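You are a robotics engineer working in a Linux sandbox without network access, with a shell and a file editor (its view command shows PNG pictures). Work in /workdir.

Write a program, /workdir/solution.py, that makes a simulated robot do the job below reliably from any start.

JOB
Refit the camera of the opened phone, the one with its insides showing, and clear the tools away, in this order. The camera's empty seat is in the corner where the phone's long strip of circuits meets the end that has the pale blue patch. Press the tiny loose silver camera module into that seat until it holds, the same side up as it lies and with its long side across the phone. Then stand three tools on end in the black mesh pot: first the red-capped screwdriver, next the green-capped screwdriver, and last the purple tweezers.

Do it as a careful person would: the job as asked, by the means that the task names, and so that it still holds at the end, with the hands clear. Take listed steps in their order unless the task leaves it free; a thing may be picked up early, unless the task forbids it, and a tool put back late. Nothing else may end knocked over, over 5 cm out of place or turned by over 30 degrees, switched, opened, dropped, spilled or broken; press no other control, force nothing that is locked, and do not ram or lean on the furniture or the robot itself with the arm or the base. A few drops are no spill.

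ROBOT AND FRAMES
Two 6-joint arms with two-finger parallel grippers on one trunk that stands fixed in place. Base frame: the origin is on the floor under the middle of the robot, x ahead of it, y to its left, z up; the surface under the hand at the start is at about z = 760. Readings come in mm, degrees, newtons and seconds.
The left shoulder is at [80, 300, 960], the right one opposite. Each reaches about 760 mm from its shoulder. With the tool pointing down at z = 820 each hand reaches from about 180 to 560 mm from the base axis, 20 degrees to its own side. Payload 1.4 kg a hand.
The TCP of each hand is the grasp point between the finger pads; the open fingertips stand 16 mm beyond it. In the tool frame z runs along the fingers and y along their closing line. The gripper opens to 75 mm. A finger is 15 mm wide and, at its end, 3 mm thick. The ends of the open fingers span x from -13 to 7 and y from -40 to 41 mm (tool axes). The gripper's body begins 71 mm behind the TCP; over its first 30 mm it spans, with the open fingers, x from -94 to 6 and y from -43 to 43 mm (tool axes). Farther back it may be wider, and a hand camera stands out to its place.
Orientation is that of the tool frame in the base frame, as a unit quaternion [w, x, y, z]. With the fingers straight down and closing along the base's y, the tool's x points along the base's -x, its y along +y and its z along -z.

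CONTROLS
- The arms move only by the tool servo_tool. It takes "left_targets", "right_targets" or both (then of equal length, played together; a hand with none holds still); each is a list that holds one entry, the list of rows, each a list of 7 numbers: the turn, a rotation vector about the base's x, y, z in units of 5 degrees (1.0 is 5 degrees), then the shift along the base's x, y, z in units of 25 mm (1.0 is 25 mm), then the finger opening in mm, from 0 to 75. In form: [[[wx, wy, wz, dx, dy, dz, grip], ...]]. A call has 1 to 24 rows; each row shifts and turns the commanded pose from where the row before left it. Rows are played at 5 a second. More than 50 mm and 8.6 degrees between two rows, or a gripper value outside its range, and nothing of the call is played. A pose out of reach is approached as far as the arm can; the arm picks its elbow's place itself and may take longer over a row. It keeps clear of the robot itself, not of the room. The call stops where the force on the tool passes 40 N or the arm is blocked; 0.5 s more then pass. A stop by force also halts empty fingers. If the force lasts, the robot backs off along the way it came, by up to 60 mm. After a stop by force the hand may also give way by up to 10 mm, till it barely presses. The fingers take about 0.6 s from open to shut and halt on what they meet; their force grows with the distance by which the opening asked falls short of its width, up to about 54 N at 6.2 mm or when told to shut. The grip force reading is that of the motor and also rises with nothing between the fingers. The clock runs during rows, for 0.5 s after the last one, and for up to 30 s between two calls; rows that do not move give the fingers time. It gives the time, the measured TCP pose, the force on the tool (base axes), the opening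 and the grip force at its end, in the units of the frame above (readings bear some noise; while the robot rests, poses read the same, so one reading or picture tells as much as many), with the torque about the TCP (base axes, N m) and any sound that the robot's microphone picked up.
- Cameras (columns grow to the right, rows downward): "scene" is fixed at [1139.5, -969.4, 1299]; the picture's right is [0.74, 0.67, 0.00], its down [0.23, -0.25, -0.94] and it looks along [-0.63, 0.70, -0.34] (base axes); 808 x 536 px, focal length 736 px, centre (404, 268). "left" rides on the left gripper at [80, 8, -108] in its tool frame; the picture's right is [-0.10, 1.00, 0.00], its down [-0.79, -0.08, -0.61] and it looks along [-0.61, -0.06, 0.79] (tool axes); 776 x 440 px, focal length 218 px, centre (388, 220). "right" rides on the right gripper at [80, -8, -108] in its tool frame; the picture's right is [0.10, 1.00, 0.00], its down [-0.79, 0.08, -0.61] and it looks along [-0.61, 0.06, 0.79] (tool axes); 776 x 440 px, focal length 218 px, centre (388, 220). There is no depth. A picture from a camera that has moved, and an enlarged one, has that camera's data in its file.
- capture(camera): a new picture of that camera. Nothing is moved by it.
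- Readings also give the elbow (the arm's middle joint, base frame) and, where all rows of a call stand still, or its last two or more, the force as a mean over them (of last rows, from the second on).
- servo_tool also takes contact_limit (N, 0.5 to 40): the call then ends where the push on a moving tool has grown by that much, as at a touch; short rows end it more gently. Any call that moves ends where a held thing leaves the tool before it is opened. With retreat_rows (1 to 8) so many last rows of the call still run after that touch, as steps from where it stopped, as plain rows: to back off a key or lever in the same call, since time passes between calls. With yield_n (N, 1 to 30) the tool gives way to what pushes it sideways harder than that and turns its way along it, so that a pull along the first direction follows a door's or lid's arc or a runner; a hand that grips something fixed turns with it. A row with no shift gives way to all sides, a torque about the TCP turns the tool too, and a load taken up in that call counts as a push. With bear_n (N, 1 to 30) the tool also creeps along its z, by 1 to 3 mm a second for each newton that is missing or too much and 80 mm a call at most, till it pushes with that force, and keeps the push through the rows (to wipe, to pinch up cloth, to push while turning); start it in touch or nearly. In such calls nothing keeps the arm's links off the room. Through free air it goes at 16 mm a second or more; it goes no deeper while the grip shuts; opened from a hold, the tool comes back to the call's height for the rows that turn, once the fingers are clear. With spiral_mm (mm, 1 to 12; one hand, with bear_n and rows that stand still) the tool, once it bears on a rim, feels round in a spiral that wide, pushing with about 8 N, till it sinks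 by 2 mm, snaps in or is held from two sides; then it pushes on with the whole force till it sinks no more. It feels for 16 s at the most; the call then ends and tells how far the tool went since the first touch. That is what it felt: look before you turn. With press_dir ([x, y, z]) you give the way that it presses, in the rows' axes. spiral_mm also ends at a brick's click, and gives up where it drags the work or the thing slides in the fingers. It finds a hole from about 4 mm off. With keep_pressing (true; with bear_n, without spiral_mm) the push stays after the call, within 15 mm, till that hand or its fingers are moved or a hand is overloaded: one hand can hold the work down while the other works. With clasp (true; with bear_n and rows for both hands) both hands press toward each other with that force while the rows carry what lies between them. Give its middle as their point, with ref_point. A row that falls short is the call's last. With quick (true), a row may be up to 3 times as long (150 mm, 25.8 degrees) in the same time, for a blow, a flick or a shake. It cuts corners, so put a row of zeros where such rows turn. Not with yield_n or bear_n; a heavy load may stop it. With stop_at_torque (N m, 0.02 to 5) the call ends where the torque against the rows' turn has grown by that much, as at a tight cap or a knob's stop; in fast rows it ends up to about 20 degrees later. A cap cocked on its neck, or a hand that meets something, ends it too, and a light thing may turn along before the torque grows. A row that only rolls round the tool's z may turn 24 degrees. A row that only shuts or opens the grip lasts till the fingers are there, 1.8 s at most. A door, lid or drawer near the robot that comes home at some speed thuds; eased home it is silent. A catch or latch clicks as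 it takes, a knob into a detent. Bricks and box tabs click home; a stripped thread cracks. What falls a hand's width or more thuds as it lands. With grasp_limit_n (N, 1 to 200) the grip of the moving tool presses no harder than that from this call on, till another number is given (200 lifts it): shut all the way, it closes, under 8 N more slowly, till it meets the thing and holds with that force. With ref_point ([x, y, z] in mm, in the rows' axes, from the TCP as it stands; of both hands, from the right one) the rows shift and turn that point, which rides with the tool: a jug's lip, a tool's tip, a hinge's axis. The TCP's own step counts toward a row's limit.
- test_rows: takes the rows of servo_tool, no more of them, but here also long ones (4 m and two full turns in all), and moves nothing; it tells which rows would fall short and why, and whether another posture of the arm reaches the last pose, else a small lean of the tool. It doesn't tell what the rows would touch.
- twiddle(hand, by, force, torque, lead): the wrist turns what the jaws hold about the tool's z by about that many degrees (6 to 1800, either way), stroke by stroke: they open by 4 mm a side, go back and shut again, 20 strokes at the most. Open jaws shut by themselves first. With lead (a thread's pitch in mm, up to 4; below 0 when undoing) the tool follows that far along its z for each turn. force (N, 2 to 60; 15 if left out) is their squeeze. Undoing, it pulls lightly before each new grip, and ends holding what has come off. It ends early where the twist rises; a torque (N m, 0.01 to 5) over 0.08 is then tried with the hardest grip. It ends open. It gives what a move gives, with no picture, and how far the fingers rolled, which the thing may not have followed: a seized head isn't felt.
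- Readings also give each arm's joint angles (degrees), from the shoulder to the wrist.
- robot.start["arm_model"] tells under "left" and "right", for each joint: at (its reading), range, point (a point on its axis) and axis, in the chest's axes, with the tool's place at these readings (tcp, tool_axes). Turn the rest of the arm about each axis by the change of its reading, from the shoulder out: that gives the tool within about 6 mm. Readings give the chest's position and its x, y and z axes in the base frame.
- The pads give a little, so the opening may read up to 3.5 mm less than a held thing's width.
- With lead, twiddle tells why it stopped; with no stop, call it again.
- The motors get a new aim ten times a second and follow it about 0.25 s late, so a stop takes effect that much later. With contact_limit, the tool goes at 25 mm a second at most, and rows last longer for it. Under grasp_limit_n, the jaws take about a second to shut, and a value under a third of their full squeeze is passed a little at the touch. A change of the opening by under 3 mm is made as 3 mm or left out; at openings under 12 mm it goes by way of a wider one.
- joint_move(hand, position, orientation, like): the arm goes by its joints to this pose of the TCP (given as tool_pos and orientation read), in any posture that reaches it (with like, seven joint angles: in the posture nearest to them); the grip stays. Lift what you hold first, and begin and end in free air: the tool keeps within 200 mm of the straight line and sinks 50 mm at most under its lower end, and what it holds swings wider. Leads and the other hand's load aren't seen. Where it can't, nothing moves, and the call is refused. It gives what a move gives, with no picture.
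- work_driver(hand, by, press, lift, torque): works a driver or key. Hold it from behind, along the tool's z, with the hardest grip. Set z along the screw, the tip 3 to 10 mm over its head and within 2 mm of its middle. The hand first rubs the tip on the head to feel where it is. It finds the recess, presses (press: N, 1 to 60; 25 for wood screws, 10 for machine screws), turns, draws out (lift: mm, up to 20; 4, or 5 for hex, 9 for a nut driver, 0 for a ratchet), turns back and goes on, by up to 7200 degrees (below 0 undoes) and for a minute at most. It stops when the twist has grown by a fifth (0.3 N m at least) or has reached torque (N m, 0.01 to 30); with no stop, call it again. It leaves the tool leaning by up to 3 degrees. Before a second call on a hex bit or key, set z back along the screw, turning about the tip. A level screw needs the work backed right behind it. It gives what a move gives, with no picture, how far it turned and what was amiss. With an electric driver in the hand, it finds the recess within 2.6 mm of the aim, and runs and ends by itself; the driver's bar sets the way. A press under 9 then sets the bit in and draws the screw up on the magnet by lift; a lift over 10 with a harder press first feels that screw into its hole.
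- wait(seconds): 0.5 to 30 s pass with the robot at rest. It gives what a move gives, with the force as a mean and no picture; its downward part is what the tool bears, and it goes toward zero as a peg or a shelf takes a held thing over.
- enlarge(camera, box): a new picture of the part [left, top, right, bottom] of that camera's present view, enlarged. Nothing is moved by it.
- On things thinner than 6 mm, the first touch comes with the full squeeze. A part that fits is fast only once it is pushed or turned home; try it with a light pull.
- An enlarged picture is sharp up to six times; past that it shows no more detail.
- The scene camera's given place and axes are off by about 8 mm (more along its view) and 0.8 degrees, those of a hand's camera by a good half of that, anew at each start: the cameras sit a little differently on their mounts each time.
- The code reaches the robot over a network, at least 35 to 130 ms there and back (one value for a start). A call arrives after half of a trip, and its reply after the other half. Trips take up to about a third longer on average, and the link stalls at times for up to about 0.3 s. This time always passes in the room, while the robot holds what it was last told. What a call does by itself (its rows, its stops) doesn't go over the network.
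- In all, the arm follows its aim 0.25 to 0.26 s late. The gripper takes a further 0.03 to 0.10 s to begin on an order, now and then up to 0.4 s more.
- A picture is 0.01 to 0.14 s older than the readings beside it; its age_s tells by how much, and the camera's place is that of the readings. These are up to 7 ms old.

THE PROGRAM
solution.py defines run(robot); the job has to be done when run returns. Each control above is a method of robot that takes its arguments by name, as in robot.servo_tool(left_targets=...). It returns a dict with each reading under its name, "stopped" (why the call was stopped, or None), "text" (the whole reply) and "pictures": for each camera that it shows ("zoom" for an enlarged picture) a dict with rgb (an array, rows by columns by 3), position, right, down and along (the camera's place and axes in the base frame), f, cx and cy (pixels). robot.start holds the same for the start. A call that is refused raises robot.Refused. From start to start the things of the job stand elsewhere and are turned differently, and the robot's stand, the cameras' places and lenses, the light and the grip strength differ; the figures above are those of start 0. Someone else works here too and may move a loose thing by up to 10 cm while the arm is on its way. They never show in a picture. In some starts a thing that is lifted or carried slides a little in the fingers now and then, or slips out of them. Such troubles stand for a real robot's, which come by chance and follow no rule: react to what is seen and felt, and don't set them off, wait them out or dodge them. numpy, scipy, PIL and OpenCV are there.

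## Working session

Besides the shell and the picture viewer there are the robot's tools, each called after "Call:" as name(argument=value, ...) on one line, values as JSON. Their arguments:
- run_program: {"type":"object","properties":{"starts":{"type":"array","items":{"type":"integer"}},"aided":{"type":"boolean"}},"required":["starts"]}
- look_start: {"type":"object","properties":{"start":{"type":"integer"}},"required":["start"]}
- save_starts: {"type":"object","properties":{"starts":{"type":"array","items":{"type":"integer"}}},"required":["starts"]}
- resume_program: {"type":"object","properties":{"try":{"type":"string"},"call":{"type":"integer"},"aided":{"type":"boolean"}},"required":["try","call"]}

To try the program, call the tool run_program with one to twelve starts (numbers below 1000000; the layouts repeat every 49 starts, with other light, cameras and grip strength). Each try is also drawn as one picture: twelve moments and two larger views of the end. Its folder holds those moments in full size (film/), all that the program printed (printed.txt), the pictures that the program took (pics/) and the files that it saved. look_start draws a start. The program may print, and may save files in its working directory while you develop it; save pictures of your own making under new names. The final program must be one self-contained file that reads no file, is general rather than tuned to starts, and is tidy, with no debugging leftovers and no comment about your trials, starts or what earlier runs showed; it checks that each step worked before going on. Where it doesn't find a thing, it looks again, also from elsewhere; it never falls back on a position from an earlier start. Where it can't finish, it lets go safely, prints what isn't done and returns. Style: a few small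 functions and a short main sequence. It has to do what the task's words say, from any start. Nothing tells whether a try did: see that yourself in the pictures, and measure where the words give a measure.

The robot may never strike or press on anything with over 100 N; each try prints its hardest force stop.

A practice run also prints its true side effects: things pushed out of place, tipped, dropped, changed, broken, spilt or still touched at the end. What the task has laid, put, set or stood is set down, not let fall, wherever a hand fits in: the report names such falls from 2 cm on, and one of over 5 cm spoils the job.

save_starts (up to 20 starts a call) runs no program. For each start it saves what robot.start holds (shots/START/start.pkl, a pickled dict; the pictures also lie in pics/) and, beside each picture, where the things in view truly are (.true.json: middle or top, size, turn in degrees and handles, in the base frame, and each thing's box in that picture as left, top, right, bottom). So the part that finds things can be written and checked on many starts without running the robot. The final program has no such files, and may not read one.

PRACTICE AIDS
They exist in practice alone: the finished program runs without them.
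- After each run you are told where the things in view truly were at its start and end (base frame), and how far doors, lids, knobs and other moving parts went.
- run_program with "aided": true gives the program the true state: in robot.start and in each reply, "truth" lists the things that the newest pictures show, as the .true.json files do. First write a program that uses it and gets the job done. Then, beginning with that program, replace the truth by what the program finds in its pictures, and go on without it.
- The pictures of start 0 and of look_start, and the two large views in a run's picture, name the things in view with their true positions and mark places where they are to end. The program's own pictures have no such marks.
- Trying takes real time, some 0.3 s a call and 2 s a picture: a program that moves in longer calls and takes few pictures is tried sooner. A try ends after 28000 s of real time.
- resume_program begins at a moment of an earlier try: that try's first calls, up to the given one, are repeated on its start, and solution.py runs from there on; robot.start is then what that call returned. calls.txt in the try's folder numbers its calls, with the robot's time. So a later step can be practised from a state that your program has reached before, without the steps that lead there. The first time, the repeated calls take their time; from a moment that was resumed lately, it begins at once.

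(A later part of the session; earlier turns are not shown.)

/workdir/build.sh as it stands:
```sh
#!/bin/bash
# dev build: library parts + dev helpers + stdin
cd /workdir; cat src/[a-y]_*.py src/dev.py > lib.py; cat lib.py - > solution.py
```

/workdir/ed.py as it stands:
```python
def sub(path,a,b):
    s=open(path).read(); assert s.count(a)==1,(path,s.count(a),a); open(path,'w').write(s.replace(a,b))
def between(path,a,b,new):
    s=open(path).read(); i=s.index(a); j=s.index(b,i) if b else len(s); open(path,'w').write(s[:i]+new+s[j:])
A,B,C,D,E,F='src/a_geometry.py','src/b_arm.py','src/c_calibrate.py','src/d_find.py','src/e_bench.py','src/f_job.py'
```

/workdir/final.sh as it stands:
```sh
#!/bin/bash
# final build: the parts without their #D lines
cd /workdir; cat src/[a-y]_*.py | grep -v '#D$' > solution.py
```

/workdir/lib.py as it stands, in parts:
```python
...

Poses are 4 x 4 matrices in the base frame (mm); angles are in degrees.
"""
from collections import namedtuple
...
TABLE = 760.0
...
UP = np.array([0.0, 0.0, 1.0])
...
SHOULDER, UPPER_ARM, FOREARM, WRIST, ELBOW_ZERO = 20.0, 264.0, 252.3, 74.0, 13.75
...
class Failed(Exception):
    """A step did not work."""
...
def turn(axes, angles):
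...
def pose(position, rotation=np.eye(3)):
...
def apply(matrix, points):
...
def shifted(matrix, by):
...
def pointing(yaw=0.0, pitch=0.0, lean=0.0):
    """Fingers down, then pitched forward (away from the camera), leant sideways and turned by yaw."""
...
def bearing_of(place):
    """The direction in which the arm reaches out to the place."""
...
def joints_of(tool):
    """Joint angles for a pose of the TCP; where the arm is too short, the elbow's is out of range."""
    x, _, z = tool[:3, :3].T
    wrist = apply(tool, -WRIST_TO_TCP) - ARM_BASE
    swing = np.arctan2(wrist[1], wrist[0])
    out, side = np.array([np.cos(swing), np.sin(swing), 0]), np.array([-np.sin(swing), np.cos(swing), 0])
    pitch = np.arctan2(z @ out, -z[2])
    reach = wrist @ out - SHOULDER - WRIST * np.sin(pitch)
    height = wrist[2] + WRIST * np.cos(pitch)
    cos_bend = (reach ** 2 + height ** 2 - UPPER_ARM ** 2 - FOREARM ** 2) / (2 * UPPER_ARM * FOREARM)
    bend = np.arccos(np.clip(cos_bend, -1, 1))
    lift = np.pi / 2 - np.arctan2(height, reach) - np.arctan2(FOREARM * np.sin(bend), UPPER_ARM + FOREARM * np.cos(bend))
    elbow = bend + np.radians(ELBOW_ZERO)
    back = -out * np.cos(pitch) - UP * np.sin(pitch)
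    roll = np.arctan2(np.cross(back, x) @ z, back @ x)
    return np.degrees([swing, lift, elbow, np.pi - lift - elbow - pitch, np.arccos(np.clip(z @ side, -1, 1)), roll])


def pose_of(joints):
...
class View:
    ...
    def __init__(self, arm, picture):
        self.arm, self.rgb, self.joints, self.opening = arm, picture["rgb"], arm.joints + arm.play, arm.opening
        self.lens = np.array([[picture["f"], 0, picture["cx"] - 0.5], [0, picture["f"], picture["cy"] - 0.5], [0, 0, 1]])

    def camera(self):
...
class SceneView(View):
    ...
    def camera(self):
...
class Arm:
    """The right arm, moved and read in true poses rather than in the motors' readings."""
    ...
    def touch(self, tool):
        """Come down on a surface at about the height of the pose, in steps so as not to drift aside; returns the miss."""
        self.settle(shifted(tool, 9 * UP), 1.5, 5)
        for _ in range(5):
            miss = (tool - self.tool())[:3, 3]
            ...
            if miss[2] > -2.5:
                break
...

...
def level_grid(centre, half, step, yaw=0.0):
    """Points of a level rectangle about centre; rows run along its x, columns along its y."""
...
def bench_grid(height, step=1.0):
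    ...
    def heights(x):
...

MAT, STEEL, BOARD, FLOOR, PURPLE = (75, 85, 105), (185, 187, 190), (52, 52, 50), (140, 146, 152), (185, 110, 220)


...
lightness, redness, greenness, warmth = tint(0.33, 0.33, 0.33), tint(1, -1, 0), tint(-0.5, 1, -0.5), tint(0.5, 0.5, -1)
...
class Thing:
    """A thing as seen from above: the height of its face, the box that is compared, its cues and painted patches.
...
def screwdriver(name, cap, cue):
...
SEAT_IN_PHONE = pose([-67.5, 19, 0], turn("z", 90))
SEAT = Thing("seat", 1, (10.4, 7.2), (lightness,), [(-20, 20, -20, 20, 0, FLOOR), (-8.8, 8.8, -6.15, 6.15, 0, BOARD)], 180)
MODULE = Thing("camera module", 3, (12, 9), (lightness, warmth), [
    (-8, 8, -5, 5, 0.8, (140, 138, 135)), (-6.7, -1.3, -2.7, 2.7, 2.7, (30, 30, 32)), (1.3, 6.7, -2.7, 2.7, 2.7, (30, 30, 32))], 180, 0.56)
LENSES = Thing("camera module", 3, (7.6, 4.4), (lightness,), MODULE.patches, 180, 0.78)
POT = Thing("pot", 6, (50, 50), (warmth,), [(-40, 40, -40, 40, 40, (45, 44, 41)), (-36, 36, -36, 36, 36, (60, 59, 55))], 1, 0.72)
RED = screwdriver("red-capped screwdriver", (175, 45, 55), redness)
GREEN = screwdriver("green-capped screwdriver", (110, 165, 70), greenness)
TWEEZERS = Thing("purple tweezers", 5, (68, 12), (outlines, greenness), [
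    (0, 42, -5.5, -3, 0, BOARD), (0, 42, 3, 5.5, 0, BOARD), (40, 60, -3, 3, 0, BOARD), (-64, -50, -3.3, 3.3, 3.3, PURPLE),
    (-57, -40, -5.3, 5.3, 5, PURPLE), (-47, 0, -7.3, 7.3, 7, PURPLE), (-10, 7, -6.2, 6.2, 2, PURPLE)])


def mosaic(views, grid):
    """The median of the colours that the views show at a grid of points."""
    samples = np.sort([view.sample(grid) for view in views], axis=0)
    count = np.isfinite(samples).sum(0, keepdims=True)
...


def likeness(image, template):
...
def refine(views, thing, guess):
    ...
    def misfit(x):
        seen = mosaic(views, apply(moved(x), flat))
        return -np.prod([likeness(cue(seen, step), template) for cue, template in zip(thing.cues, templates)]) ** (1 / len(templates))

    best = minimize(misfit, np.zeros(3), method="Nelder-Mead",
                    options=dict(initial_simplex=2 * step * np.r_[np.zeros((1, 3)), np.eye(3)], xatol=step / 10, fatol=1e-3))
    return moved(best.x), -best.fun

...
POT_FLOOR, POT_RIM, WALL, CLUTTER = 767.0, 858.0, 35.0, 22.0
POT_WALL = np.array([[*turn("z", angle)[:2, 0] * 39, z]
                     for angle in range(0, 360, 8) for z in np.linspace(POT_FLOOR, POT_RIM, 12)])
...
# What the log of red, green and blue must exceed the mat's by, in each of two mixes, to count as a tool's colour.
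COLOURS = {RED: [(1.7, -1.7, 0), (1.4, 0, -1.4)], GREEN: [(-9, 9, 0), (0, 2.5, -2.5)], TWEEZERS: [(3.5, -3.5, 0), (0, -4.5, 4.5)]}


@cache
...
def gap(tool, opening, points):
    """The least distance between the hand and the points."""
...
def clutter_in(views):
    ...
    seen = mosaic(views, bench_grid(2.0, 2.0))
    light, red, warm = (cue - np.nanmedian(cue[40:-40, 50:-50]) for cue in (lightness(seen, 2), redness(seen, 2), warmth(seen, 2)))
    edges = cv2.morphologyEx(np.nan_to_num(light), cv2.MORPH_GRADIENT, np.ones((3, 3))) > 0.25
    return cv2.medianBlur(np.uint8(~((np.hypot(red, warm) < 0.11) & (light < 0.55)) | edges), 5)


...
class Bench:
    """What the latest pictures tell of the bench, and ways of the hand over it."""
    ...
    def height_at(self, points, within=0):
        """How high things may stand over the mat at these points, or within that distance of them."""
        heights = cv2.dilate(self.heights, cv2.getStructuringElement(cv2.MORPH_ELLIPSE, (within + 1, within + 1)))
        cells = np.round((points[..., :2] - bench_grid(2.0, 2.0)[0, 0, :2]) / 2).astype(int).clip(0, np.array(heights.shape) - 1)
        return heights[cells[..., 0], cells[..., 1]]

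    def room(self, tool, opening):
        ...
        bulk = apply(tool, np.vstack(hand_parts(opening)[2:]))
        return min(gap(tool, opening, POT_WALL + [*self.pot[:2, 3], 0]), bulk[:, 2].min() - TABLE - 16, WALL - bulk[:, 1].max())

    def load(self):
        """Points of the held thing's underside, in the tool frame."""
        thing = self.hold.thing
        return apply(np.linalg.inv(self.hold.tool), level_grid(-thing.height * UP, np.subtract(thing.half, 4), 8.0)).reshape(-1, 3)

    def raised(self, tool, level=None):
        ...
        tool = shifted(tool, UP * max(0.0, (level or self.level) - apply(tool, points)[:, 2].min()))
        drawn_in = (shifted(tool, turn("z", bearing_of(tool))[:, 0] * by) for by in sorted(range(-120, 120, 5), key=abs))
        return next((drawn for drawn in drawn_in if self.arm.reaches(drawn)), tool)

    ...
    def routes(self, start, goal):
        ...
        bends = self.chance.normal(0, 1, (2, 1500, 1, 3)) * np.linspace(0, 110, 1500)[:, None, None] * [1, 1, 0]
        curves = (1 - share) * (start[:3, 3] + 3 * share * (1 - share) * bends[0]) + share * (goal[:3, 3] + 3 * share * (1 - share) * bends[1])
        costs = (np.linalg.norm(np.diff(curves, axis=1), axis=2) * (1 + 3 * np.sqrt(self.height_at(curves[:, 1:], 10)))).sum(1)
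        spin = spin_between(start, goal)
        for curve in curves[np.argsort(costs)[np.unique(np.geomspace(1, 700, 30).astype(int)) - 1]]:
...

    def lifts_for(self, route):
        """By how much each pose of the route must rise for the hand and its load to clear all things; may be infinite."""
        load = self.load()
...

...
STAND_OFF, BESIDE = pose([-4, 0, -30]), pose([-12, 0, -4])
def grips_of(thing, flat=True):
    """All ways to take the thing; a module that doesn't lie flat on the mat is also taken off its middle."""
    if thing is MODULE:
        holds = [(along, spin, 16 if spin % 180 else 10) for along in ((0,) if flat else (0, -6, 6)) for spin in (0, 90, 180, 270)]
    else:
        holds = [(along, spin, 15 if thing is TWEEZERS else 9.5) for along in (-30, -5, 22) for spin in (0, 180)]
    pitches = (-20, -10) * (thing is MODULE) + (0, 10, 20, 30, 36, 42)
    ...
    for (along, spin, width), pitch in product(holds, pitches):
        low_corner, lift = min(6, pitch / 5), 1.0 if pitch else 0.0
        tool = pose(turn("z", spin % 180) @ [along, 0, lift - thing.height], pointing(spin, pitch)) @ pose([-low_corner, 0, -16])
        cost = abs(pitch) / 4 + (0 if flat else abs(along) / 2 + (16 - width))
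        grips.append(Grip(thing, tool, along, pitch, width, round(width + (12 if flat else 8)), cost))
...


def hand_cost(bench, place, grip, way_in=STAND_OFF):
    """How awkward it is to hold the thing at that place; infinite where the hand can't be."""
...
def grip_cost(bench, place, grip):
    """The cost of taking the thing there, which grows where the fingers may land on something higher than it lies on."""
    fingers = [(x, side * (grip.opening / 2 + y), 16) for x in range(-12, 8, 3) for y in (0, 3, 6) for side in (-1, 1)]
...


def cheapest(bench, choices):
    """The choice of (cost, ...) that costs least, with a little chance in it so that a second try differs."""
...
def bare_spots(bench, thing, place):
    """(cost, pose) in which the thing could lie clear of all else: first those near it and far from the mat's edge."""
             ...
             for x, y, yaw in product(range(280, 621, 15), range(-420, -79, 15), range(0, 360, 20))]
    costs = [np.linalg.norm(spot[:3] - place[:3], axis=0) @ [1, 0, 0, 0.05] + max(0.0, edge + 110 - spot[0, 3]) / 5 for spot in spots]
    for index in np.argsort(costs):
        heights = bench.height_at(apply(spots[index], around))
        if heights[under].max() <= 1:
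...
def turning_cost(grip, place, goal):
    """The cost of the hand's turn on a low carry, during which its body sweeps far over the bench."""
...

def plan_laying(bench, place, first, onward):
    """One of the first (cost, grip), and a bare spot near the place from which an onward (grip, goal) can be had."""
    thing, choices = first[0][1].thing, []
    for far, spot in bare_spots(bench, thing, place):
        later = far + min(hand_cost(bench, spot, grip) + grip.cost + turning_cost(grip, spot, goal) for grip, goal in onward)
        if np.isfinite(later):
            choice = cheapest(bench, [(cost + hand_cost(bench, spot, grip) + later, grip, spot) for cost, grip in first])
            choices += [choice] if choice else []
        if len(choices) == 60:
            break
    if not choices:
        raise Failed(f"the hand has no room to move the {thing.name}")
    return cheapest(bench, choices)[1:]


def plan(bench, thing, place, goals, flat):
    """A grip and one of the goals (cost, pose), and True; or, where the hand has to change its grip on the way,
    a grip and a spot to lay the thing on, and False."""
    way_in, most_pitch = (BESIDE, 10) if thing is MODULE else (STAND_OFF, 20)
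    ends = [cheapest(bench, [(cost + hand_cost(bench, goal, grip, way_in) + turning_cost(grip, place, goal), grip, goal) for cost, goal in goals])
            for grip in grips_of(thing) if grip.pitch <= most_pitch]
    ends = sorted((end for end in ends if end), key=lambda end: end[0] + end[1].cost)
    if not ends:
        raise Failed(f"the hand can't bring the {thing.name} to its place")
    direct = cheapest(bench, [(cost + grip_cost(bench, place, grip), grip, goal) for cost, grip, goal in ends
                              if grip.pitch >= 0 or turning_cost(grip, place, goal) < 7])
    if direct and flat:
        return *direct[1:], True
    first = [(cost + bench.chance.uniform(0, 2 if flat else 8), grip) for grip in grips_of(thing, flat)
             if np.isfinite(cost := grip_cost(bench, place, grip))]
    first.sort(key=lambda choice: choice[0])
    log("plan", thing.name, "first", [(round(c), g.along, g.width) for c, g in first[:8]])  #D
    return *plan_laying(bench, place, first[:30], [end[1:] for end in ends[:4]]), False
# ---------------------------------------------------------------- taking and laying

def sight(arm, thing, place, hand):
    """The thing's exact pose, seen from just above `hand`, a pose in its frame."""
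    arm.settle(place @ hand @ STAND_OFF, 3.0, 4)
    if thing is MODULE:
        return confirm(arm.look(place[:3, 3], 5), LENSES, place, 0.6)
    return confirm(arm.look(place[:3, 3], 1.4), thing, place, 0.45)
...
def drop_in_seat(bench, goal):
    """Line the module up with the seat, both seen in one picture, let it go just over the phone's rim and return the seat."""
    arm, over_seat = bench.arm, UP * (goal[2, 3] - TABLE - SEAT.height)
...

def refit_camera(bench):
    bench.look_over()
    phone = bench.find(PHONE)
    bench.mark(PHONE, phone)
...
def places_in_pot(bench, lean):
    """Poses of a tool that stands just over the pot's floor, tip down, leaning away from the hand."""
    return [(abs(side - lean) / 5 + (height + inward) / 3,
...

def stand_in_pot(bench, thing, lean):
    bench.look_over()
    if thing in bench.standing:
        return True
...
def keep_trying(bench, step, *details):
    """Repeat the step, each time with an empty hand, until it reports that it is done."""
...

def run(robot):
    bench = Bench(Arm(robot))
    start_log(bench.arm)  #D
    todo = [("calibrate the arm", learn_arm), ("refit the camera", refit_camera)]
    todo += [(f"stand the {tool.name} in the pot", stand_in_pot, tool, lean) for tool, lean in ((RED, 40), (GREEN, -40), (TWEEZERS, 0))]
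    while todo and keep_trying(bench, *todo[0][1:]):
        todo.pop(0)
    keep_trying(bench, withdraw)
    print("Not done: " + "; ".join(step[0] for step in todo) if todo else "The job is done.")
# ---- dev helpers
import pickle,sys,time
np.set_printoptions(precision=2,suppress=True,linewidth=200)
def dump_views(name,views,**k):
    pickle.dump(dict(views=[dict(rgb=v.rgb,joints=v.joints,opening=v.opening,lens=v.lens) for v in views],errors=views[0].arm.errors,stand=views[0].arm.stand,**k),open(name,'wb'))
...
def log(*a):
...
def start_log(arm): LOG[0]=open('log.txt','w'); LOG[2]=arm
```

```bash
cd /workdir && python - <<'E'
from ed import *
sub(A,'''Poses are 4 x 4 matrices in the base frame (mm); angles are in degrees.
''','''The arm first calibrates itself from pictures of its hand camera. Each step then starts from new pictures of the bench,
finds its things by drawn templates, plans a grip that clears the pot and the wall, and is repeated until it is seen
(or, for the module, heard) to be done. Poses are 4 x 4 matrices in the base frame (mm); angles are in degrees.
''')
sub(A,'''    lift = np.pi / 2 - np.arctan2(height, reach) - np.arctan2(FOREARM * np.sin(bend), UPPER_ARM + FOREARM * np.cos(bend))
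''','''    lift = np.arctan2(reach, height) - np.arctan2(FOREARM * np.sin(bend), UPPER_ARM + FOREARM * np.cos(bend))
''')
sub(B,'''        self.lens = np.array([[picture["f"], 0, picture["cx"] - 0.5], [0, picture["f"], picture["cy"] - 0.5], [0, 0, 1]])
''','''        focal, column, row = picture["f"], picture["cx"] - 0.5, picture["cy"] - 0.5
        self.lens = np.array([[focal, 0, column], [0, focal, row], [0, 0, 1]])
''')
sub(B,'"""Come down on a surface at about the height of the pose, in steps so as not to drift aside; returns the miss."""','"""Come down on a surface near the pose, in steps so as not to drift aside, and return the miss."""')
between(D,'SEAT = Thing("seat"','\n\ndef mosaic','''SEAT = Thing("seat", 1, (10.4, 7.2), (lightness,), [
    (-20, 20, -20, 20, 0, FLOOR), (-8.8, 8.8, -6.15, 6.15, 0, BOARD)], yaws=180)
MODULE = Thing("camera module", 3, (12, 9), (lightness, warmth), [
    (-8, 8, -5, 5, 0.8, (140, 138, 135)), (-6.7, -1.3, -2.7, 2.7, 2.7, LENS), (1.3, 6.7, -2.7, 2.7, 2.7, LENS)],
    yaws=180, least=0.56)
LENSES = Thing("camera module", 3, (7.6, 4.4), (lightness,), MODULE.patches, yaws=180, least=0.78)
POT = Thing("pot", 6, (50, 50), (warmth,), [
    (-40, 40, -40, 40, 40, (45, 44, 41)), (-36, 36, -36, 36, 36, (60, 59, 55))], yaws=1, least=0.72)
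RED = screwdriver("red-capped screwdriver", (175, 45, 55), redness)
GREEN = screwdriver("green-capped screwdriver", (110, 165, 70), greenness)
TWEEZERS = Thing("pair of purple tweezers", 5, (68, 12), (outlines, greenness), [
    (0, 42, -5.5, -3, 0, BOARD), (0, 42, 3, 5.5, 0, BOARD), (40, 60, -3, 3, 0, BOARD),
    (-64, -50, -3.3, 3.3, 3.3, PURPLE), (-57, -40, -5.3, 5.3, 5, PURPLE), (-47, 0, -7.3, 7.3, 7, PURPLE),
    (-10, 7, -6.2, 6.2, 2, PURPLE)])
''')
sub(D,'''MAT, STEEL, BOARD, FLOOR, PURPLE = (75, 85, 105), (185, 187, 190), (52, 52, 50), (140, 146, 152), (185, 110, 220)
''','''MAT, STEEL, BOARD = (75, 85, 105), (185, 187, 190), (52, 52, 50)
FLOOR, LENS, PURPLE = (140, 146, 152), (30, 30, 32), (185, 110, 220)
''')
sub(D,'''        return -np.prod([likeness(cue(seen, step), template) for cue, template in zip(thing.cues, templates)]) ** (1 / len(templates))

    best = minimize(misfit, np.zeros(3), method="Nelder-Mead",
                    options=dict(initial_simplex=2 * step * np.r_[np.zeros((1, 3)), np.eye(3)], xatol=step / 10, fatol=1e-3))
''','''        scores = [likeness(cue(seen, step), template) for cue, template in zip(thing.cues, templates)]
        return -np.prod(scores) ** (1 / len(scores))

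    options = dict(initial_simplex=2 * step * np.r_[np.zeros((1, 3)), np.eye(3)], xatol=step / 10, fatol=1e-3)
    best = minimize(misfit, np.zeros(3), method="Nelder-Mead", options=options)
''')
sub(E,'''COLOURS = {RED: [(1.7, -1.7, 0), (1.4, 0, -1.4)], GREEN: [(-9, 9, 0), (0, 2.5, -2.5)], TWEEZERS: [(3.5, -3.5, 0), (0, -4.5, 4.5)]}
''','''COLOURS = {RED: [(1.7, -1.7, 0), (1.4, 0, -1.4)], GREEN: [(-9, 9, 0), (0, 2.5, -2.5)],
           TWEEZERS: [(3.5, -3.5, 0), (0, -4.5, 4.5)]}
''')
sub(E,'''    light, red, warm = (cue - np.nanmedian(cue[40:-40, 50:-50]) for cue in (lightness(seen, 2), redness(seen, 2), warmth(seen, 2)))
''','''    cues = [cue(seen, 2) for cue in (lightness, redness, warmth)]
    light, red, warm = (cue - np.nanmedian(cue[40:-40, 50:-50]) for cue in cues)
''')
sub(E,'''        cells = np.round((points[..., :2] - bench_grid(2.0, 2.0)[0, 0, :2]) / 2).astype(int).clip(0, np.array(heights.shape) - 1)
''','''        cells = np.round((points[..., :2] - bench_grid(2.0, 2.0)[0, 0, :2]) / 2).astype(int)
        cells = cells.clip(0, np.array(heights.shape) - 1)
''')
sub(E,'''        return min(gap(tool, opening, POT_WALL + [*self.pot[:2, 3], 0]), bulk[:, 2].min() - TABLE - 16, WALL - bulk[:, 1].max())
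''','''        to_pot = gap(tool, opening, POT_WALL + [*self.pot[:2, 3], 0])
        return min(to_pot, bulk[:, 2].min() - TABLE - 16, WALL - bulk[:, 1].max())
''')
sub(E,'''        thing = self.hold.thing
        return apply(np.linalg.inv(self.hold.tool), level_grid(-thing.height * UP, np.subtract(thing.half, 4), 8.0)).reshape(-1, 3)
''','''        underside = level_grid(-self.hold.thing.height * UP, np.subtract(self.hold.thing.half, 4), 8.0)
        return apply(np.linalg.inv(self.hold.tool), underside.reshape(-1, 3))
''')
sub(E,'''        drawn_in = (shifted(tool, turn("z", bearing_of(tool))[:, 0] * by) for by in sorted(range(-120, 120, 5), key=abs))
''','''        outward = turn("z", bearing_of(tool))[:, 0]
        drawn_in = (shifted(tool, by * outward) for by in sorted(range(-120, 120, 5), key=abs))
''')
sub(E,'''        curves = (1 - share) * (start[:3, 3] + 3 * share * (1 - share) * bends[0]) + share * (goal[:3, 3] + 3 * share * (1 - share) * bends[1])
        costs = (np.linalg.norm(np.diff(curves, axis=1), axis=2) * (1 + 3 * np.sqrt(self.height_at(curves[:, 1:], 10)))).sum(1)
''','''        bends = 3 * share * (1 - share) * bends
        curves = (1 - share) * (start[:3, 3] + bends[0]) + share * (goal[:3, 3] + bends[1])
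        lengths = np.linalg.norm(np.diff(curves, axis=1), axis=2)
        costs = (lengths * (1 + 3 * np.sqrt(self.height_at(curves[:, 1:], 10)))).sum(1)
''')
sub(E,'"""By how much each pose of the route must rise for the hand and its load to clear all things; may be infinite."""','"""How far each pose of the route must rise for the hand and its load to clear all things; may be infinite."""')
sub(E,'''        holds = [(along, spin, 16 if spin % 180 else 10) for along in ((0,) if flat else (0, -6, 6)) for spin in (0, 90, 180, 270)]
''','''        holds = [(along, spin, 16 if spin % 180 else 10)
                 for along in ((0,) if flat else (0, -6, 6)) for spin in (0, 90, 180, 270)]
''')
sub(E,'''        low_corner, lift = min(6, pitch / 5), 1.0 if pitch else 0.0
        tool = pose(turn("z", spin % 180) @ [along, 0, lift - thing.height], pointing(spin, pitch)) @ pose([-low_corner, 0, -16])
''','''        tips = turn("z", spin % 180) @ [along, 0, (1.0 if pitch else 0.0) - thing.height]
        tool = pose(tips, pointing(spin, pitch)) @ pose([-min(6, pitch / 5), 0, -16])
''')
sub(E,'"""The cost of taking the thing there, which grows where the fingers may land on something higher than it lies on."""','"""The cost of taking the thing there, which grows where the fingers may land on something beside it."""')
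sub(E,'''    costs = [np.linalg.norm(spot[:3] - place[:3], axis=0) @ [1, 0, 0, 0.05] + max(0.0, edge + 110 - spot[0, 3]) / 5 for spot in spots]
''','''    costs = [np.linalg.norm(spot[:3] - place[:3], axis=0) @ [1, 0, 0, 0.05] + max(0.0, edge + 110 - spot[0, 3]) / 5
             for spot in spots]
''')
between(E,'def plan_laying(bench','', '''def plan_laying(bench, place, first, onward):
    """One of the first (cost, grip), and a bare spot near the place that suits one of the onward (grip, goal)."""
    thing, choices = onward[0][0].thing, []
    for far, spot in bare_spots(bench, thing, place):
        later = far + min(hand_cost(bench, spot, grip) + grip.cost + turning_cost(grip, spot, goal)
                          for grip, goal in onward)
        if np.isfinite(later):
            choice = cheapest(bench, [(cost + hand_cost(bench, spot, grip) + later, grip, spot)
                                      for cost, grip in first])
            choices += [choice] if choice else []
        if len(choices) == 60:
            break
    if not choices:
        raise Failed(f"the hand has no room to move the {thing.name}")
    return cheapest(bench, choices)[1:]


def endings(bench, thing, place, goals):
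    """(cost, grip, goal) for each grip in which the hand fits at one of the goals (cost, pose), the best first."""
    way_in, most_pitch = (BESIDE, 10) if thing is MODULE else (STAND_OFF, 20)
    ends = [cheapest(bench, [(cost + hand_cost(bench, goal, grip, way_in) + turning_cost(grip, place, goal), grip, goal)
                             for cost, goal in goals]) for grip in grips_of(thing) if grip.pitch <= most_pitch]
    if not any(ends):
        raise Failed(f"the hand can't bring the {thing.name} to its place")
    return sorted(filter(None, ends), key=lambda end: end[0] + end[1].cost)


def plan(bench, thing, place, goals, flat):
    """A grip, one of the goals and True; or, where the grip has to change on the way, a grip, a spot and False."""
    ends = endings(bench, thing, place, goals)
    # A hand that is pitched backward runs out of reach in a wide turn.
    direct = cheapest(bench, [(cost + grip_cost(bench, place, grip), grip, goal) for cost, grip, goal in ends
                              if grip.pitch >= 0 or turning_cost(grip, place, goal) < 7])
    if direct and flat:
        return *direct[1:], True
    first = [(cost + bench.chance.uniform(0, 2 if flat else 8), grip) for grip in grips_of(thing, flat)
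             if np.isfinite(cost := grip_cost(bench, place, grip))]
    first.sort(key=lambda choice: choice[0])
    log("plan", thing.name, "first", [(round(c), g.along, g.width) for c, g in first[:8]])  #D
    return *plan_laying(bench, place, first[:30], [end[1:] for end in ends[:4]]), False
''')
sub(F,'"""Line the module up with the seat, both seen in one picture, let it go just over the phone\'s rim and return the seat."""','"""Line the module up with the seat, both seen in one picture, let it go just over it and return the seat."""')
between(F,'def run(robot):','','''def run(robot):
    bench = Bench(Arm(robot))
    start_log(bench.arm)  #D
    todo = [("calibrate the arm", learn_arm),
            ("refit the camera", refit_camera),
            ("stand the red-capped screwdriver in the pot", stand_in_pot, RED, 40),
            ("stand the green-capped screwdriver in the pot", stand_in_pot, GREEN, -40),
            ("stand the purple tweezers in the pot", stand_in_pot, TWEEZERS, 0)]
    while todo and keep_trying(bench, *todo[0][1:]):
        todo.pop(0)
    keep_trying(bench, withdraw)
    print("Not done: " + "; ".join(step[0] for step in todo) if todo else "The job is done.")
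''')
sub(F,'''def stand_in_pot(bench, thing, lean):
''','''def stand_in_pot(bench, thing, lean):
    """True once the tool is seen standing in the pot; until then, bring it one move nearer to that."""
''')
sub(F,'''def refit_camera(bench):
''','''def refit_camera(bench):
    """True once the module has snapped into its seat; False if it was only laid ready for a better grip."""
''')
sub(F,'"""Poses of a tool that stands just over the pot\'s floor, tip down, leaning away from the hand."""','"""(cost, pose) of a tool just over the pot\'s floor, tip down, leaning away from the hand and best to that side."""')
E
./final.sh; awk 'length>120 {print FNR": "$0}' solution.py; ./build.sh </dev/null; python t_plan.py "[3,10,31]"; python - <<'E'
import sys; sys.path.insert(0,'/workdir')
from lib import *
print(joints_of(pose_of(np.array([10,30,90,50,80,20.]))), joints_of(pose_of(np.array([10,-30,130,50,80,20.]))))
E
```

```text
3 R(a0 w10 p36 c16)L15/15/15/15s-80D(a0 w10 p0 c0)L15/16/25/25s3 | D(a-30 w9 p10 c2) | D(a-30 w9 p10 c3) | R(a22 w15 p36 c9)L25/21/25/15s40D(a-30 w15 p0 c0)
10 R(a0 w16 p-20 c14)L15/15/15/15s40D(a0 w10 p0 c1)L15/15/15/15s-43 | R(a22 w9 p0 c0)L25/18/25/15s0D(a-30 w9 p10 c2) | D(a-30 w9 p0 c0) | D(a-30 w15 p0 c7)
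31 D(a0 w16 p-20 c16)L15/16/25/25s65 | R(a22 w9 p0 c0)L25/24/25/15s0D(a-30 w9 p0 c0) | D(a-30 w9 p0 c0) | R(a22 w15 p36 c9)L25/25/25/25s-80D(a-30 w15 p0 c0)
[10. 30. 90. 50. 80. 20.] [ 10. -30. 130.  50.  80.  20.]
```

Call:
run_program(starts=[248,267,290,294,295,296,299,300,301,302,303,305])

```text
start 248: the program ran to its end; ended at 767 s after 539 calls; force stops 0; side effects: none; picture: runs/032_start248/film.png
truly, at the start (base frame, mm): opened phone middle [477.0, -140.0, 763.0], turned 21.0 degrees; red-capped screwdriver middle [528.0, -267.0, 766.0], turned 87.0 degrees; pen pot middle [666.0, -122.0, 809.0], turned 70.0 degrees; green-capped screwdriver middle [532.0, -310.0, 766.0], turned 87.0 degrees; purple tweezers middle [653.0, -313.0, 766.0], turned 39.0 degrees; steel pry card middle [513.0, -310.0, 760.0], turned -138.0 degrees; heating plate switch middle [513.0, -418.0, 780.0], turned to -11.0 degrees (shut -11.0, open 11.0); opened phone side key middle [426.0, -119.0, 764.0], slid to -0.0 (shut 0.0, open 1.0); green swivel cap middle [593.0, -302.0, 770.0], turned to -2.9 degrees (shut 0.0, open 360.0); red swivel cap middle [589.0, -259.0, 770.0], turned to -2.9 degrees (shut 0.0, open 360.0); steel tweezers leg middle [598.0, -329.0, 763.0], turned to -0.0 degrees (shut 0.0, open 1.0); steel tweezers middle [593.0, -325.0, 763.0], turned -154.0 degrees; camera module middle [590.0, -170.0, 761.0], turned -82.0 degrees; purple tweezers leg middle [649.0, -313.0, 766.0], turned to -0.0 degrees (shut 0.0, open 1.0); heating plate dial middle [514.0, -541.0, 788.0], turned to 0.0 degrees (shut 0.0, open 240.0); used phone battery middle [450.0, -555.0, 762.0], turned -94.0 degrees
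truly, at the end (base frame, mm): opened phone middle [468.0, -143.0, 763.0], turned 22.0 degrees; red-capped screwdriver middle [665.0, -109.0, 817.0], turned 30.0 degrees; pen pot middle [664.0, -121.0, 809.0], turned 70.0 degrees; green-capped screwdriver middle [665.0, -125.0, 813.0], turned -79.0 degrees; purple tweezers middle [655.0, -119.0, 820.0], turned -131.0 degrees; steel pry card middle [513.0, -310.0, 760.0], turned -138.0 degrees; heating plate switch middle [513.0, -418.0, 780.0], turned to -11.0 degrees (shut -11.0, open 11.0); camera module middle [397.0, -151.0, 763.0], turned -158.0 degrees; opened phone side key middle [417.0, -123.0, 764.0], slid to -0.0 (shut 0.0, open 1.0); steel tweezers leg middle [598.0, -329.0, 763.0], turned to -0.0 degrees (shut 0.0, open 1.0); steel tweezers middle [593.0, -325.0, 763.0], turned -153.0 degrees; white phone middle [556.0, 79.0, 765.0], turned -85.0 degrees; yellowed phone case middle [556.0, 79.0, 765.0], turned -85.0 degrees; heating plate dial middle [514.0, -541.0, 788.0], turned to 0.0 degrees (shut 0.0, open 240.0); used phone battery middle [450.0, -555.0, 762.0], turned -94.0 degrees; tape roll middle [666.0, -370.0, 770.0], turned -160.0 degrees
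truly, parts that move: heating plate switch turns from -11 (shut) to 11 (open) degrees: -11 at the start, -11 to -11 on the way, -11 at the end; opened phone side key slides from 0 (shut) to 1 (open) mm: -0 at the start, -0 to -0 on the way, -0 at the end; green swivel cap turns from 0 (shut) to 360 (open) degrees: -2.9 at the start, -3.4 to 10 on the way, 2.3 at the end; red swivel cap turns from 0 (shut) to 360 (open) degrees: -2.9 at the start, -3.1 to 5.7 on the way, 5 at the end; steel tweezers leg turns from 0 (shut) to 1 (open) degrees: -0 at the start, -0 to -0 on the way, -0 at the end; purple tweezers leg turns from 0 (shut) to 1 (open) degrees: -0 at the start, -0 to 1.1 on the way, -0 at the end; heating plate dial turns from 0 (shut) to 240 (open) degrees: 0 at the start, 0 to 0 on the way, 0 at the end; white phone side key slides from 0 (shut) to 1 (open) mm: -0 at the start, -0 to -0 on the way, -0 at the end
Trying again: the camera module has missed its seat
Trying again: the camera module has not snapped in
Trying again: a pose is out of reach
Trying again: a pose is out of reach
The job is done.

start 267: the program ran to its end; ended at 564 s after 400 calls; force stops 0; side effects: none; picture: runs/032_start267/film.png
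truly, at the start (base frame, mm): opened phone middle [356.0, -114.0, 763.0], turned -176.0 degrees; red-capped screwdriver middle [428.0, -267.0, 766.0], turned 87.0 degrees; pen pot middle [567.0, -146.0, 809.0], turned -166.0 degrees; green-capped screwdriver middle [432.0, -310.0, 766.0], turned 87.0 degrees; purple tweezers middle [553.0, -313.0, 766.0], turned 39.0 degrees; steel pry card middle [413.0, -310.0, 760.0], turned -138.0 degrees; green swivel cap middle [493.0, -302.0, 770.0], turned to -2.9 degrees (shut 0.0, open 360.0); red swivel cap middle [489.0, -259.0, 770.0], turned to -2.9 degrees (shut 0.0, open 360.0); heating plate switch middle [413.0, -418.0, 780.0], turned to -11.0 degrees (shut -11.0, open 11.0); steel tweezers leg middle [498.0, -329.0, 763.0], turned to -0.0 degrees (shut 0.0, open 1.0); steel tweezers middle [493.0, -325.0, 763.0], turned -154.0 degrees; opened phone side key middle [399.0, -149.0, 764.0], slid to -0.0 (shut 0.0, open 1.0); purple tweezers leg middle [549.0, -313.0, 766.0], turned to -0.0 degrees (shut 0.0, open 1.0); camera module middle [490.0, -170.0, 761.0], turned -82.0 degrees; tape roll middle [566.0, -370.0, 770.0], turned -160.0 degrees; bubble wrap middle [582.0, -366.0, 761.0], its own corners [[533.0, -314.0, 761.0], [527.0, -410.0, 761.0], [631.0, -418.0, 761.0], [637.0, -322.0, 761.0]], 100% lying open
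truly, at the end (base frame, mm): opened phone middle [356.0, -114.0, 763.0], turned -176.0 degrees; red-capped screwdriver middle [578.0, -131.0, 820.0], turned 78.0 degrees; pen pot middle [567.0, -146.0, 809.0], turned -165.0 degrees; green-capped screwdriver middle [573.0, -150.0, 815.0], turned -56.0 degrees; purple tweezers middle [568.0, -142.0, 817.0], turned -175.0 degrees; steel pry card middle [413.0, -310.0, 760.0], turned -138.0 degrees; heating plate switch middle [413.0, -418.0, 780.0], turned to -11.0 degrees (shut -11.0, open 11.0); steel tweezers leg middle [498.0, -329.0, 763.0], turned to -0.0 degrees (shut 0.0, open 1.0); steel tweezers middle [493.0, -325.0, 763.0], turned -154.0 degrees; white phone middle [456.0, 79.0, 765.0], turned -85.0 degrees; camera module middle [426.0, -127.0, 763.0], turned -176.0 degrees; yellowed phone case middle [456.0, 79.0, 765.0], turned -85.0 degrees; tape roll middle [566.0, -370.0, 770.0], turned -160.0 degrees; purple tweezers leg middle [569.0, -144.0, 820.0], turned to -0.0 degrees (shut 0.0, open 1.0); green swivel cap middle [604.0, -156.0, 868.0], turned to 19.2 degrees (shut 0.0, open 360.0); heating plate dial middle [414.0, -541.0, 788.0], turned to 0.0 degrees (shut 0.0, open 240.0)
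truly, parts that move: green swivel cap turns from 0 (shut) to 360 (open) degrees: -2.9 at the start, -2.9 to 20.6 on the way, 19.2 at the end; red swivel cap turns from 0 (shut) to 360 (open) degrees: -2.9 at the start, -2.9 to 25.3 on the way, 22.8 at the end; heating plate switch turns from -11 (shut) to 11 (open) degrees: -11 at the start, -11 to -11 on the way, -11 at the end; steel tweezers leg turns from 0 (shut) to 1 (open) degrees: -0 at the start, -0 to -0 on the way, -0 at the end; opened phone side key slides from 0 (shut) to 1 (open) mm: -0 at the start, -0 to -0 on the way, -0 at the end; purple tweezers leg turns from 0 (shut) to 1 (open) degrees: -0 at the start, -0 to 1.1 on the way, -0 at the end; heating plate dial turns from 0 (shut) to 240 (open) degrees: 0 at the start, 0 to 0 on the way, 0 at the end; cracked black phone side key slides from 0 (shut) to 1 (open) mm: -0 at the start, -0 to -0 on the way, -0 at the end
The job is done.

start 290: the program ran to its end; ended at 525 s after 382 calls; force stops 0; side effects: none; picture: runs/032_start290/film.png
truly, at the start (base frame, mm): opened phone middle [431.0, -103.0, 763.0], turned -7.0 degrees; red-capped screwdriver middle [428.0, -267.0, 766.0], turned 87.0 degrees; pen pot middle [585.0, -161.0, 809.0], turned 127.0 degrees; green-capped screwdriver middle [432.0, -310.0, 766.0], turned 87.0 degrees; purple tweezers middle [553.0, -313.0, 766.0], turned 39.0 degrees; steel pry card middle [413.0, -310.0, 760.0], turned -138.0 degrees; green swivel cap middle [493.0, -302.0, 770.0], turned to -2.9 degrees (shut 0.0, open 360.0); red swivel cap middle [489.0, -259.0, 770.0], turned to -2.9 degrees (shut 0.0, open 360.0); heating plate switch middle [413.0, -418.0, 780.0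], turned to -11.0 degrees (shut -11.0, open 11.0); steel tweezers leg middle [498.0, -329.0, 763.0], turned to -0.0 degrees (shut 0.0, open 1.0); steel tweezers middle [493.0, -325.0, 763.0], turned -154.0 degrees; purple tweezers leg middle [549.0, -313.0, 766.0], turned to -0.0 degrees (shut 0.0, open 1.0); camera module middle [490.0, -170.0, 761.0], turned -82.0 degrees; tape roll middle [566.0, -370.0, 770.0], turned -160.0 degrees; bubble wrap middle [582.0, -366.0, 761.0], its own corners [[533.0, -314.0, 761.0], [527.0, -410.0, 761.0], [631.0, -418.0, 761.0], [637.0, -322.0, 761.0]], 100% lying open; screen heating plate middle [511.0, -494.0, 771.0], turned -93.0 degrees
truly, at the end (base frame, mm): opened phone middle [431.0, -103.0, 763.0], turned -7.0 degrees; red-capped screwdriver middle [594.0, -141.0, 821.0], turned 21.0 degrees; pen pot middle [586.0, -161.0, 809.0], turned 127.0 degrees; green-capped screwdriver middle [604.0, -165.0, 820.0], turned -27.0 degrees; purple tweezers middle [587.0, -158.0, 816.0], turned -176.0 degrees; steel pry card middle [413.0, -310.0, 760.0], turned -138.0 degrees; heating plate switch middle [413.0, -418.0, 780.0], turned to -11.0 degrees (shut -11.0, open 11.0); steel tweezers leg middle [498.0, -329.0, 763.0], turned to -0.0 degrees (shut 0.0, open 1.0); steel tweezers middle [493.0, -325.0, 763.0], turned -154.0 degrees; white phone middle [456.0, 79.0, 765.0], turned -85.0 degrees; yellowed phone case middle [456.0, 79.0, 765.0], turned -85.0 degrees; tape roll middle [566.0, -370.0, 770.0], turned -160.0 degrees; green swivel cap middle [623.0, -171.0, 879.0], turned to -21.9 degrees (shut 0.0, open 360.0); bubble wrap middle [582.0, -366.0, 761.0], its own corners [[533.0, -314.0, 761.0], [527.0, -410.0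, 761.0], [631.0, -418.0, 761.0], [637.0, -322.0, 761.0]], 100% lying open; purple tweezers leg middle [590.0, -161.0, 818.0], turned to -0.0 degrees (shut 0.0, open 1.0); red swivel cap middle [601.0, -125.0, 880.0], turned to 6.0 degrees (shut 0.0, open 360.0)
truly, parts that move: green swivel cap turns from 0 (shut) to 360 (open) degrees: -2.9 at the start, -21.9 to -2.8 on the way, -21.9 at the end; red swivel cap turns from 0 (shut) to 360 (open) degrees: -2.9 at the start, -2.9 to 6.8 on the way, 6 at the end; heating plate switch turns from -11 (shut) to 11 (open) degrees: -11 at the start, -11 to -11 on the way, -11 at the end; steel tweezers leg turns from 0 (shut) to 1 (open) degrees: -0 at the start, -0 to -0 on the way, -0 at the end; purple tweezers leg turns from 0 (shut) to 1 (open) degrees: -0 at the start, -0 to 1.1 on the way, -0 at the end; heating plate dial turns from 0 (shut) to 240 (open) degrees: 0 at the start, 0 to 0 on the way, 0 at the end; cracked black phone side key slides from 0 (shut) to 1 (open) mm: -0 at the start, -0 to -0 on the way, -0 at the end; opened phone side key slides from 0 (shut) to 1 (open) mm: -0 at the start, -0 to -0 on the way, -0 at the end
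Trying again: the pair of purple tweezers is not where it should be
The job is done.

start 294: the program ran to its end; ended at 806 s after 521 calls; force stops 0; side effects: rear camera tipped; picture: runs/032_start294/film.png
truly, at the start (base frame, mm): opened phone middle [419.0, -161.0, 763.0], turned 144.0 degrees; red-capped screwdriver middle [478.0, -267.0, 766.0], turned 87.0 degrees; pen pot middle [624.0, -197.0, 809.0], turned 109.0 degrees; green-capped screwdriver middle [482.0, -310.0, 766.0], turned 87.0 degrees; purple tweezers middle [478.0, -373.0, 764.0], turned -171.0 degrees; steel pry card middle [463.0, -310.0, 760.0], turned -138.0 degrees; purple tweezers leg middle [481.0, -375.0, 764.0], turned to -0.0 degrees (shut 0.0, open 1.0); heating plate switch middle [463.0, -418.0, 780.0], turned to -11.0 degrees (shut -11.0, open 11.0); green swivel cap middle [543.0, -302.0, 770.0], turned to -2.9 degrees (shut 0.0, open 360.0); red swivel cap middle [539.0, -259.0, 770.0], turned to -2.9 degrees (shut 0.0, open 360.0); steel tweezers leg middle [548.0, -329.0, 763.0], turned to -0.0 degrees (shut 0.0, open 1.0); steel tweezers middle [543.0, -325.0, 763.0], turned -154.0 degrees; camera module middle [540.0, -170.0, 761.0], turned -82.0 degrees; tape roll middle [616.0, -370.0, 770.0], turned -160.0 degrees; heating plate dial middle [464.0, -541.0, 788.0], turned to 0.0 degrees (shut 0.0, open 240.0); bubble wrap middle [632.0, -366.0, 761.0], its own corners [[583.0, -314.0, 761.0], [577.0, -410.0, 761.0], [680.0, -418.0, 761.0], [687.0, -322.0, 761.0]], 100% lying open
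truly, at the end (base frame, mm): opened phone middle [419.0, -161.0, 763.0], turned 144.0 degrees; red-capped screwdriver middle [478.0, -267.0, 766.0], turned 87.0 degrees; pen pot middle [592.0, -236.0, 809.0], turned 109.0 degrees; green-capped screwdriver middle [482.0, -310.0, 766.0], turned 87.0 degrees; purple tweezers middle [478.0, -373.0, 764.0], turned -171.0 degrees; steel pry card middle [463.0, -310.0, 760.0], turned -138.0 degrees; opened phone side key middle [429.0, -215.0, 764.0], slid to -0.0 (shut 0.0, open 1.0); heating plate switch middle [463.0, -418.0, 780.0], turned to -11.0 degrees (shut -11.0, open 11.0); purple tweezers leg middle [481.0, -375.0, 764.0], turned to -0.0 degrees (shut 0.0, open 1.0); camera module middle [481.0, -225.0, 761.0], turned -34.0 degrees; green swivel cap middle [543.0, -302.0, 770.0], turned to -2.9 degrees (shut 0.0, open 360.0); red swivel cap middle [539.0, -259.0, 770.0], turned to -2.9 degrees (shut 0.0, open 360.0); steel tweezers leg middle [548.0, -329.0, 763.0], turned to -0.0 degrees (shut 0.0, open 1.0); steel tweezers middle [543.0, -325.0, 763.0], turned -154.0 degrees; white phone middle [506.0, 79.0, 765.0], turned -85.0 degrees; yellowed phone case middle [506.0, 79.0, 765.0], turned -85.0 degrees
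truly, parts that move: purple tweezers leg turns from 0 (shut) to 1 (open) degrees: -0 at the start, -0 to -0 on the way, -0 at the end; heating plate switch turns from -11 (shut) to 11 (open) degrees: -11 at the start, -11 to -11 on the way, -11 at the end; green swivel cap turns from 0 (shut) to 360 (open) degrees: -2.9 at the start, -2.9 to -2.9 on the way, -2.9 at the end; red swivel cap turns from 0 (shut) to 360 (open) degrees: -2.9 at the start, -2.9 to -2.9 on the way, -2.9 at the end; steel tweezers leg turns from 0 (shut) to 1 (open) degrees: -0 at the start, -0 to -0 on the way, -0 at the end; heating plate dial turns from 0 (shut) to 240 (open) degrees: 0 at the start, 0 to 0 on the way, 0 at the end; opened phone side key slides from 0 (shut) to 1 (open) mm: -0 at the start, -0 to -0 on the way, -0 at the end; cracked black phone side key slides from 0 (shut) to 1 (open) mm: -0 at the start, -0 to -0 on the way, -0 at the end
Trying again: stopped in row 3 (right hand): the held thing left the tool
Trying again: the camera module is not to be seen
Trying again: the camera module is not to be seen
Trying again: the camera module is not to be seen
Trying again: the camera module is not to be seen
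Trying again: the camera module is not to be seen
Trying again: the camera module is not to be seen
Trying again: the camera module is not to be seen
Trying again: the camera module is not to be seen
Trying again: the camera module is not to be seen
Trying again: the camera module is not to be seen
Trying again: the camera module is not to be seen
Trying again: the camera module is not to be seen
Trying again: the camera module is not to be seen
Not done: refit the camera; stand the red-capped screwdriver in the pot; stand the green-capped screwdriver in the pot; stand the purple tweezers in the pot

start 295: the program ran to its end; ended at 586 s after 415 calls; force stops 0; side effects: none; picture: runs/032_start295/film.png
truly, at the start (base frame, mm): opened phone middle [437.0, -137.0, 763.0], turned 45.0 degrees; red-capped screwdriver middle [478.0, -267.0, 766.0], turned 87.0 degrees; pen pot middle [605.0, -201.0, 809.0], turned 5.0 degrees; green-capped screwdriver middle [482.0, -310.0, 766.0], turned 87.0 degrees; purple tweezers middle [603.0, -313.0, 766.0], turned 39.0 degrees; steel pry card middle [463.0, -310.0, 760.0], turned -138.0 degrees; heating plate switch middle [463.0, -418.0, 780.0], turned to -11.0 degrees (shut -11.0, open 11.0); green swivel cap middle [543.0, -302.0, 770.0], turned to -2.9 degrees (shut 0.0, open 360.0); red swivel cap middle [539.0, -259.0, 770.0], turned to -2.9 degrees (shut 0.0, open 360.0); steel tweezers leg middle [548.0, -329.0, 763.0], turned to -0.0 degrees (shut 0.0, open 1.0); steel tweezers middle [543.0, -325.0, 763.0], turned -154.0 degrees; opened phone side key middle [382.0, -139.0, 764.0], slid to -0.0 (shut 0.0, open 1.0); camera module middle [540.0, -170.0, 761.0], turned -82.0 degrees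; purple tweezers leg middle [599.0, -313.0, 766.0], turned to -0.0 degrees (shut 0.0, open 1.0); tape roll middle [616.0, -370.0, 770.0], turned -160.0 degrees; heating plate dial middle [464.0, -541.0, 788.0], turned to 0.0 degrees (shut 0.0, open 240.0)
truly, at the end (base frame, mm): opened phone middle [437.0, -137.0, 763.0], turned 45.0 degrees; red-capped screwdriver middle [613.0, -181.0, 820.0], turned 11.0 degrees; pen pot middle [606.0, -200.0, 809.0], turned 5.0 degrees; green-capped screwdriver middle [607.0, -193.0, 813.0], turned 103.0 degrees; purple tweezers middle [603.0, -200.0, 818.0], turned -129.0 degrees; steel pry card middle [463.0, -310.0, 760.0], turned -138.0 degrees; heating plate switch middle [463.0, -418.0, 780.0], turned to -11.0 degrees (shut -11.0, open 11.0); camera module middle [375.0, -172.0, 763.0], turned -135.0 degrees; opened phone side key middle [382.0, -138.0, 764.0], slid to -0.0 (shut 0.0, open 1.0); steel tweezers leg middle [548.0, -329.0, 763.0], turned to -0.0 degrees (shut 0.0, open 1.0); steel tweezers middle [543.0, -325.0, 763.0], turned -154.0 degrees; white phone middle [506.0, 79.0, 765.0], turned -85.0 degrees; yellowed phone case middle [506.0, 79.0, 765.0], turned -85.0 degrees; purple tweezers leg middle [606.0, -201.0, 821.0], turned to -0.0 degrees (shut 0.0, open 1.0); red swivel cap middle [623.0, -165.0, 880.0], turned to 6.8 degrees (shut 0.0, open 360.0); green swivel cap middle [642.0, -197.0, 864.0], turned to 12.5 degrees (shut 0.0, open 360.0)
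truly, parts that move: heating plate switch turns from -11 (shut) to 11 (open) degrees: -11 at the start, -11 to -11 on the way, -11 at the end; green swivel cap turns from 0 (shut) to 360 (open) degrees: -2.9 at the start, -3 to 31.1 on the way, 12.5 at the end; red swivel cap turns from 0 (shut) to 360 (open) degrees: -2.9 at the start, -3 to 6.8 on the way, 6.8 at the end; steel tweezers leg turns from 0 (shut) to 1 (open) degrees: -0 at the start, -0 to -0 on the way, -0 at the end; opened phone side key slides from 0 (shut) to 1 (open) mm: -0 at the start, -0 to -0 on the way, -0 at the end; purple tweezers leg turns from 0 (shut) to 1 (open) degrees: -0 at the start, -0 to 1.1 on the way, -0 at the end; heating plate dial turns from 0 (shut) to 240 (open) degrees: 0 at the start, 0 to 0 on the way, 0 at the end; cracked black phone side key slides from 0 (shut) to 1 (open) mm: -0 at the start, -0 to -0 on the way, -0 at the end
The job is done.

start 296: the program ran to its end; ended at 626 s after 445 calls; force stops 0; side effects: none; picture: runs/032_start296/film.png
truly, at the start (base frame, mm): opened phone middle [333.0, -148.0, 763.0], turned -142.0 degrees; red-capped screwdriver middle [378.0, -267.0, 766.0], turned 87.0 degrees; pen pot middle [518.0, -181.0, 809.0], turned -61.0 degrees; green-capped screwdriver middle [382.0, -310.0, 766.0], turned 87.0 degrees; purple tweezers middle [503.0, -313.0, 766.0], turned 39.0 degrees; green swivel cap middle [443.0, -302.0, 770.0], turned to -2.9 degrees (shut 0.0, open 360.0); steel pry card middle [363.0, -310.0, 760.0], turned -138.0 degrees; red swivel cap middle [439.0, -259.0, 770.0], turned to -2.9 degrees (shut 0.0, open 360.0); steel tweezers leg middle [448.0, -329.0, 763.0],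 turned to -0.0 degrees (shut 0.0, open 1.0); steel tweezers middle [443.0, -325.0, 763.0], turned -154.0 degrees; purple tweezers leg middle [499.0, -313.0, 766.0], turned to -0.0 degrees (shut 0.0, open 1.0); heating plate switch middle [363.0, -418.0, 780.0], turned to -11.0 degrees (shut -11.0, open 11.0); tape roll middle [516.0, -370.0, 770.0], turned -160.0 degrees; camera module middle [440.0, -170.0, 761.0], turned -82.0 degrees; bubble wrap middle [532.0, -366.0, 761.0], its own corners [[483.0, -314.0, 761.0], [477.0, -410.0, 761.0], [581.0, -418.0, 761.0], [587.0, -322.0, 761.0]], 100% lying open; screen heating plate middle [461.0, -494.0, 771.0], turned -93.0 degrees
truly, at the end (base frame, mm): opened phone middle [333.0, -148.0, 763.0], turned -142.0 degrees; red-capped screwdriver middle [527.0, -181.0, 813.0], turned 54.0 degrees; pen pot middle [520.0, -179.0, 809.0], turned -61.0 degrees; green-capped screwdriver middle [519.0, -192.0, 813.0], turned 14.0 degrees; purple tweezers middle [518.0, -180.0, 818.0], turned -175.0 degrees; steel pry card middle [363.0, -311.0, 760.0], turned -138.0 degrees; steel tweezers leg middle [448.0, -329.0, 763.0], turned to -0.0 degrees (shut 0.0, open 1.0); steel tweezers middle [443.0, -325.0, 763.0], turned -154.0 degrees; heating plate switch middle [363.0, -418.0, 780.0], turned to -11.0 degrees (shut -11.0, open 11.0); green swivel cap middle [554.0, -190.0, 865.0], turned to -13.1 degrees (shut 0.0, open 360.0); purple tweezers leg middle [521.0, -183.0, 820.0], turned to -0.0 degrees (shut 0.0, open 1.0); tape roll middle [516.0, -370.0, 770.0], turned -160.0 degrees; red swivel cap middle [538.0, -148.0, 864.0], turned to 12.9 degrees (shut 0.0, open 360.0); bubble wrap middle [532.0, -366.0, 761.0],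 its own corners [[483.0, -314.0, 761.0], [477.0, -410.0, 761.0], [581.0, -418.0, 761.0], [587.0, -322.0, 761.0]], 100% lying open; white phone middle [406.0, 79.0, 765.0], turned -85.0 degrees; yellowed phone case middle [406.0, 79.0, 765.0], turned -85.0 degrees
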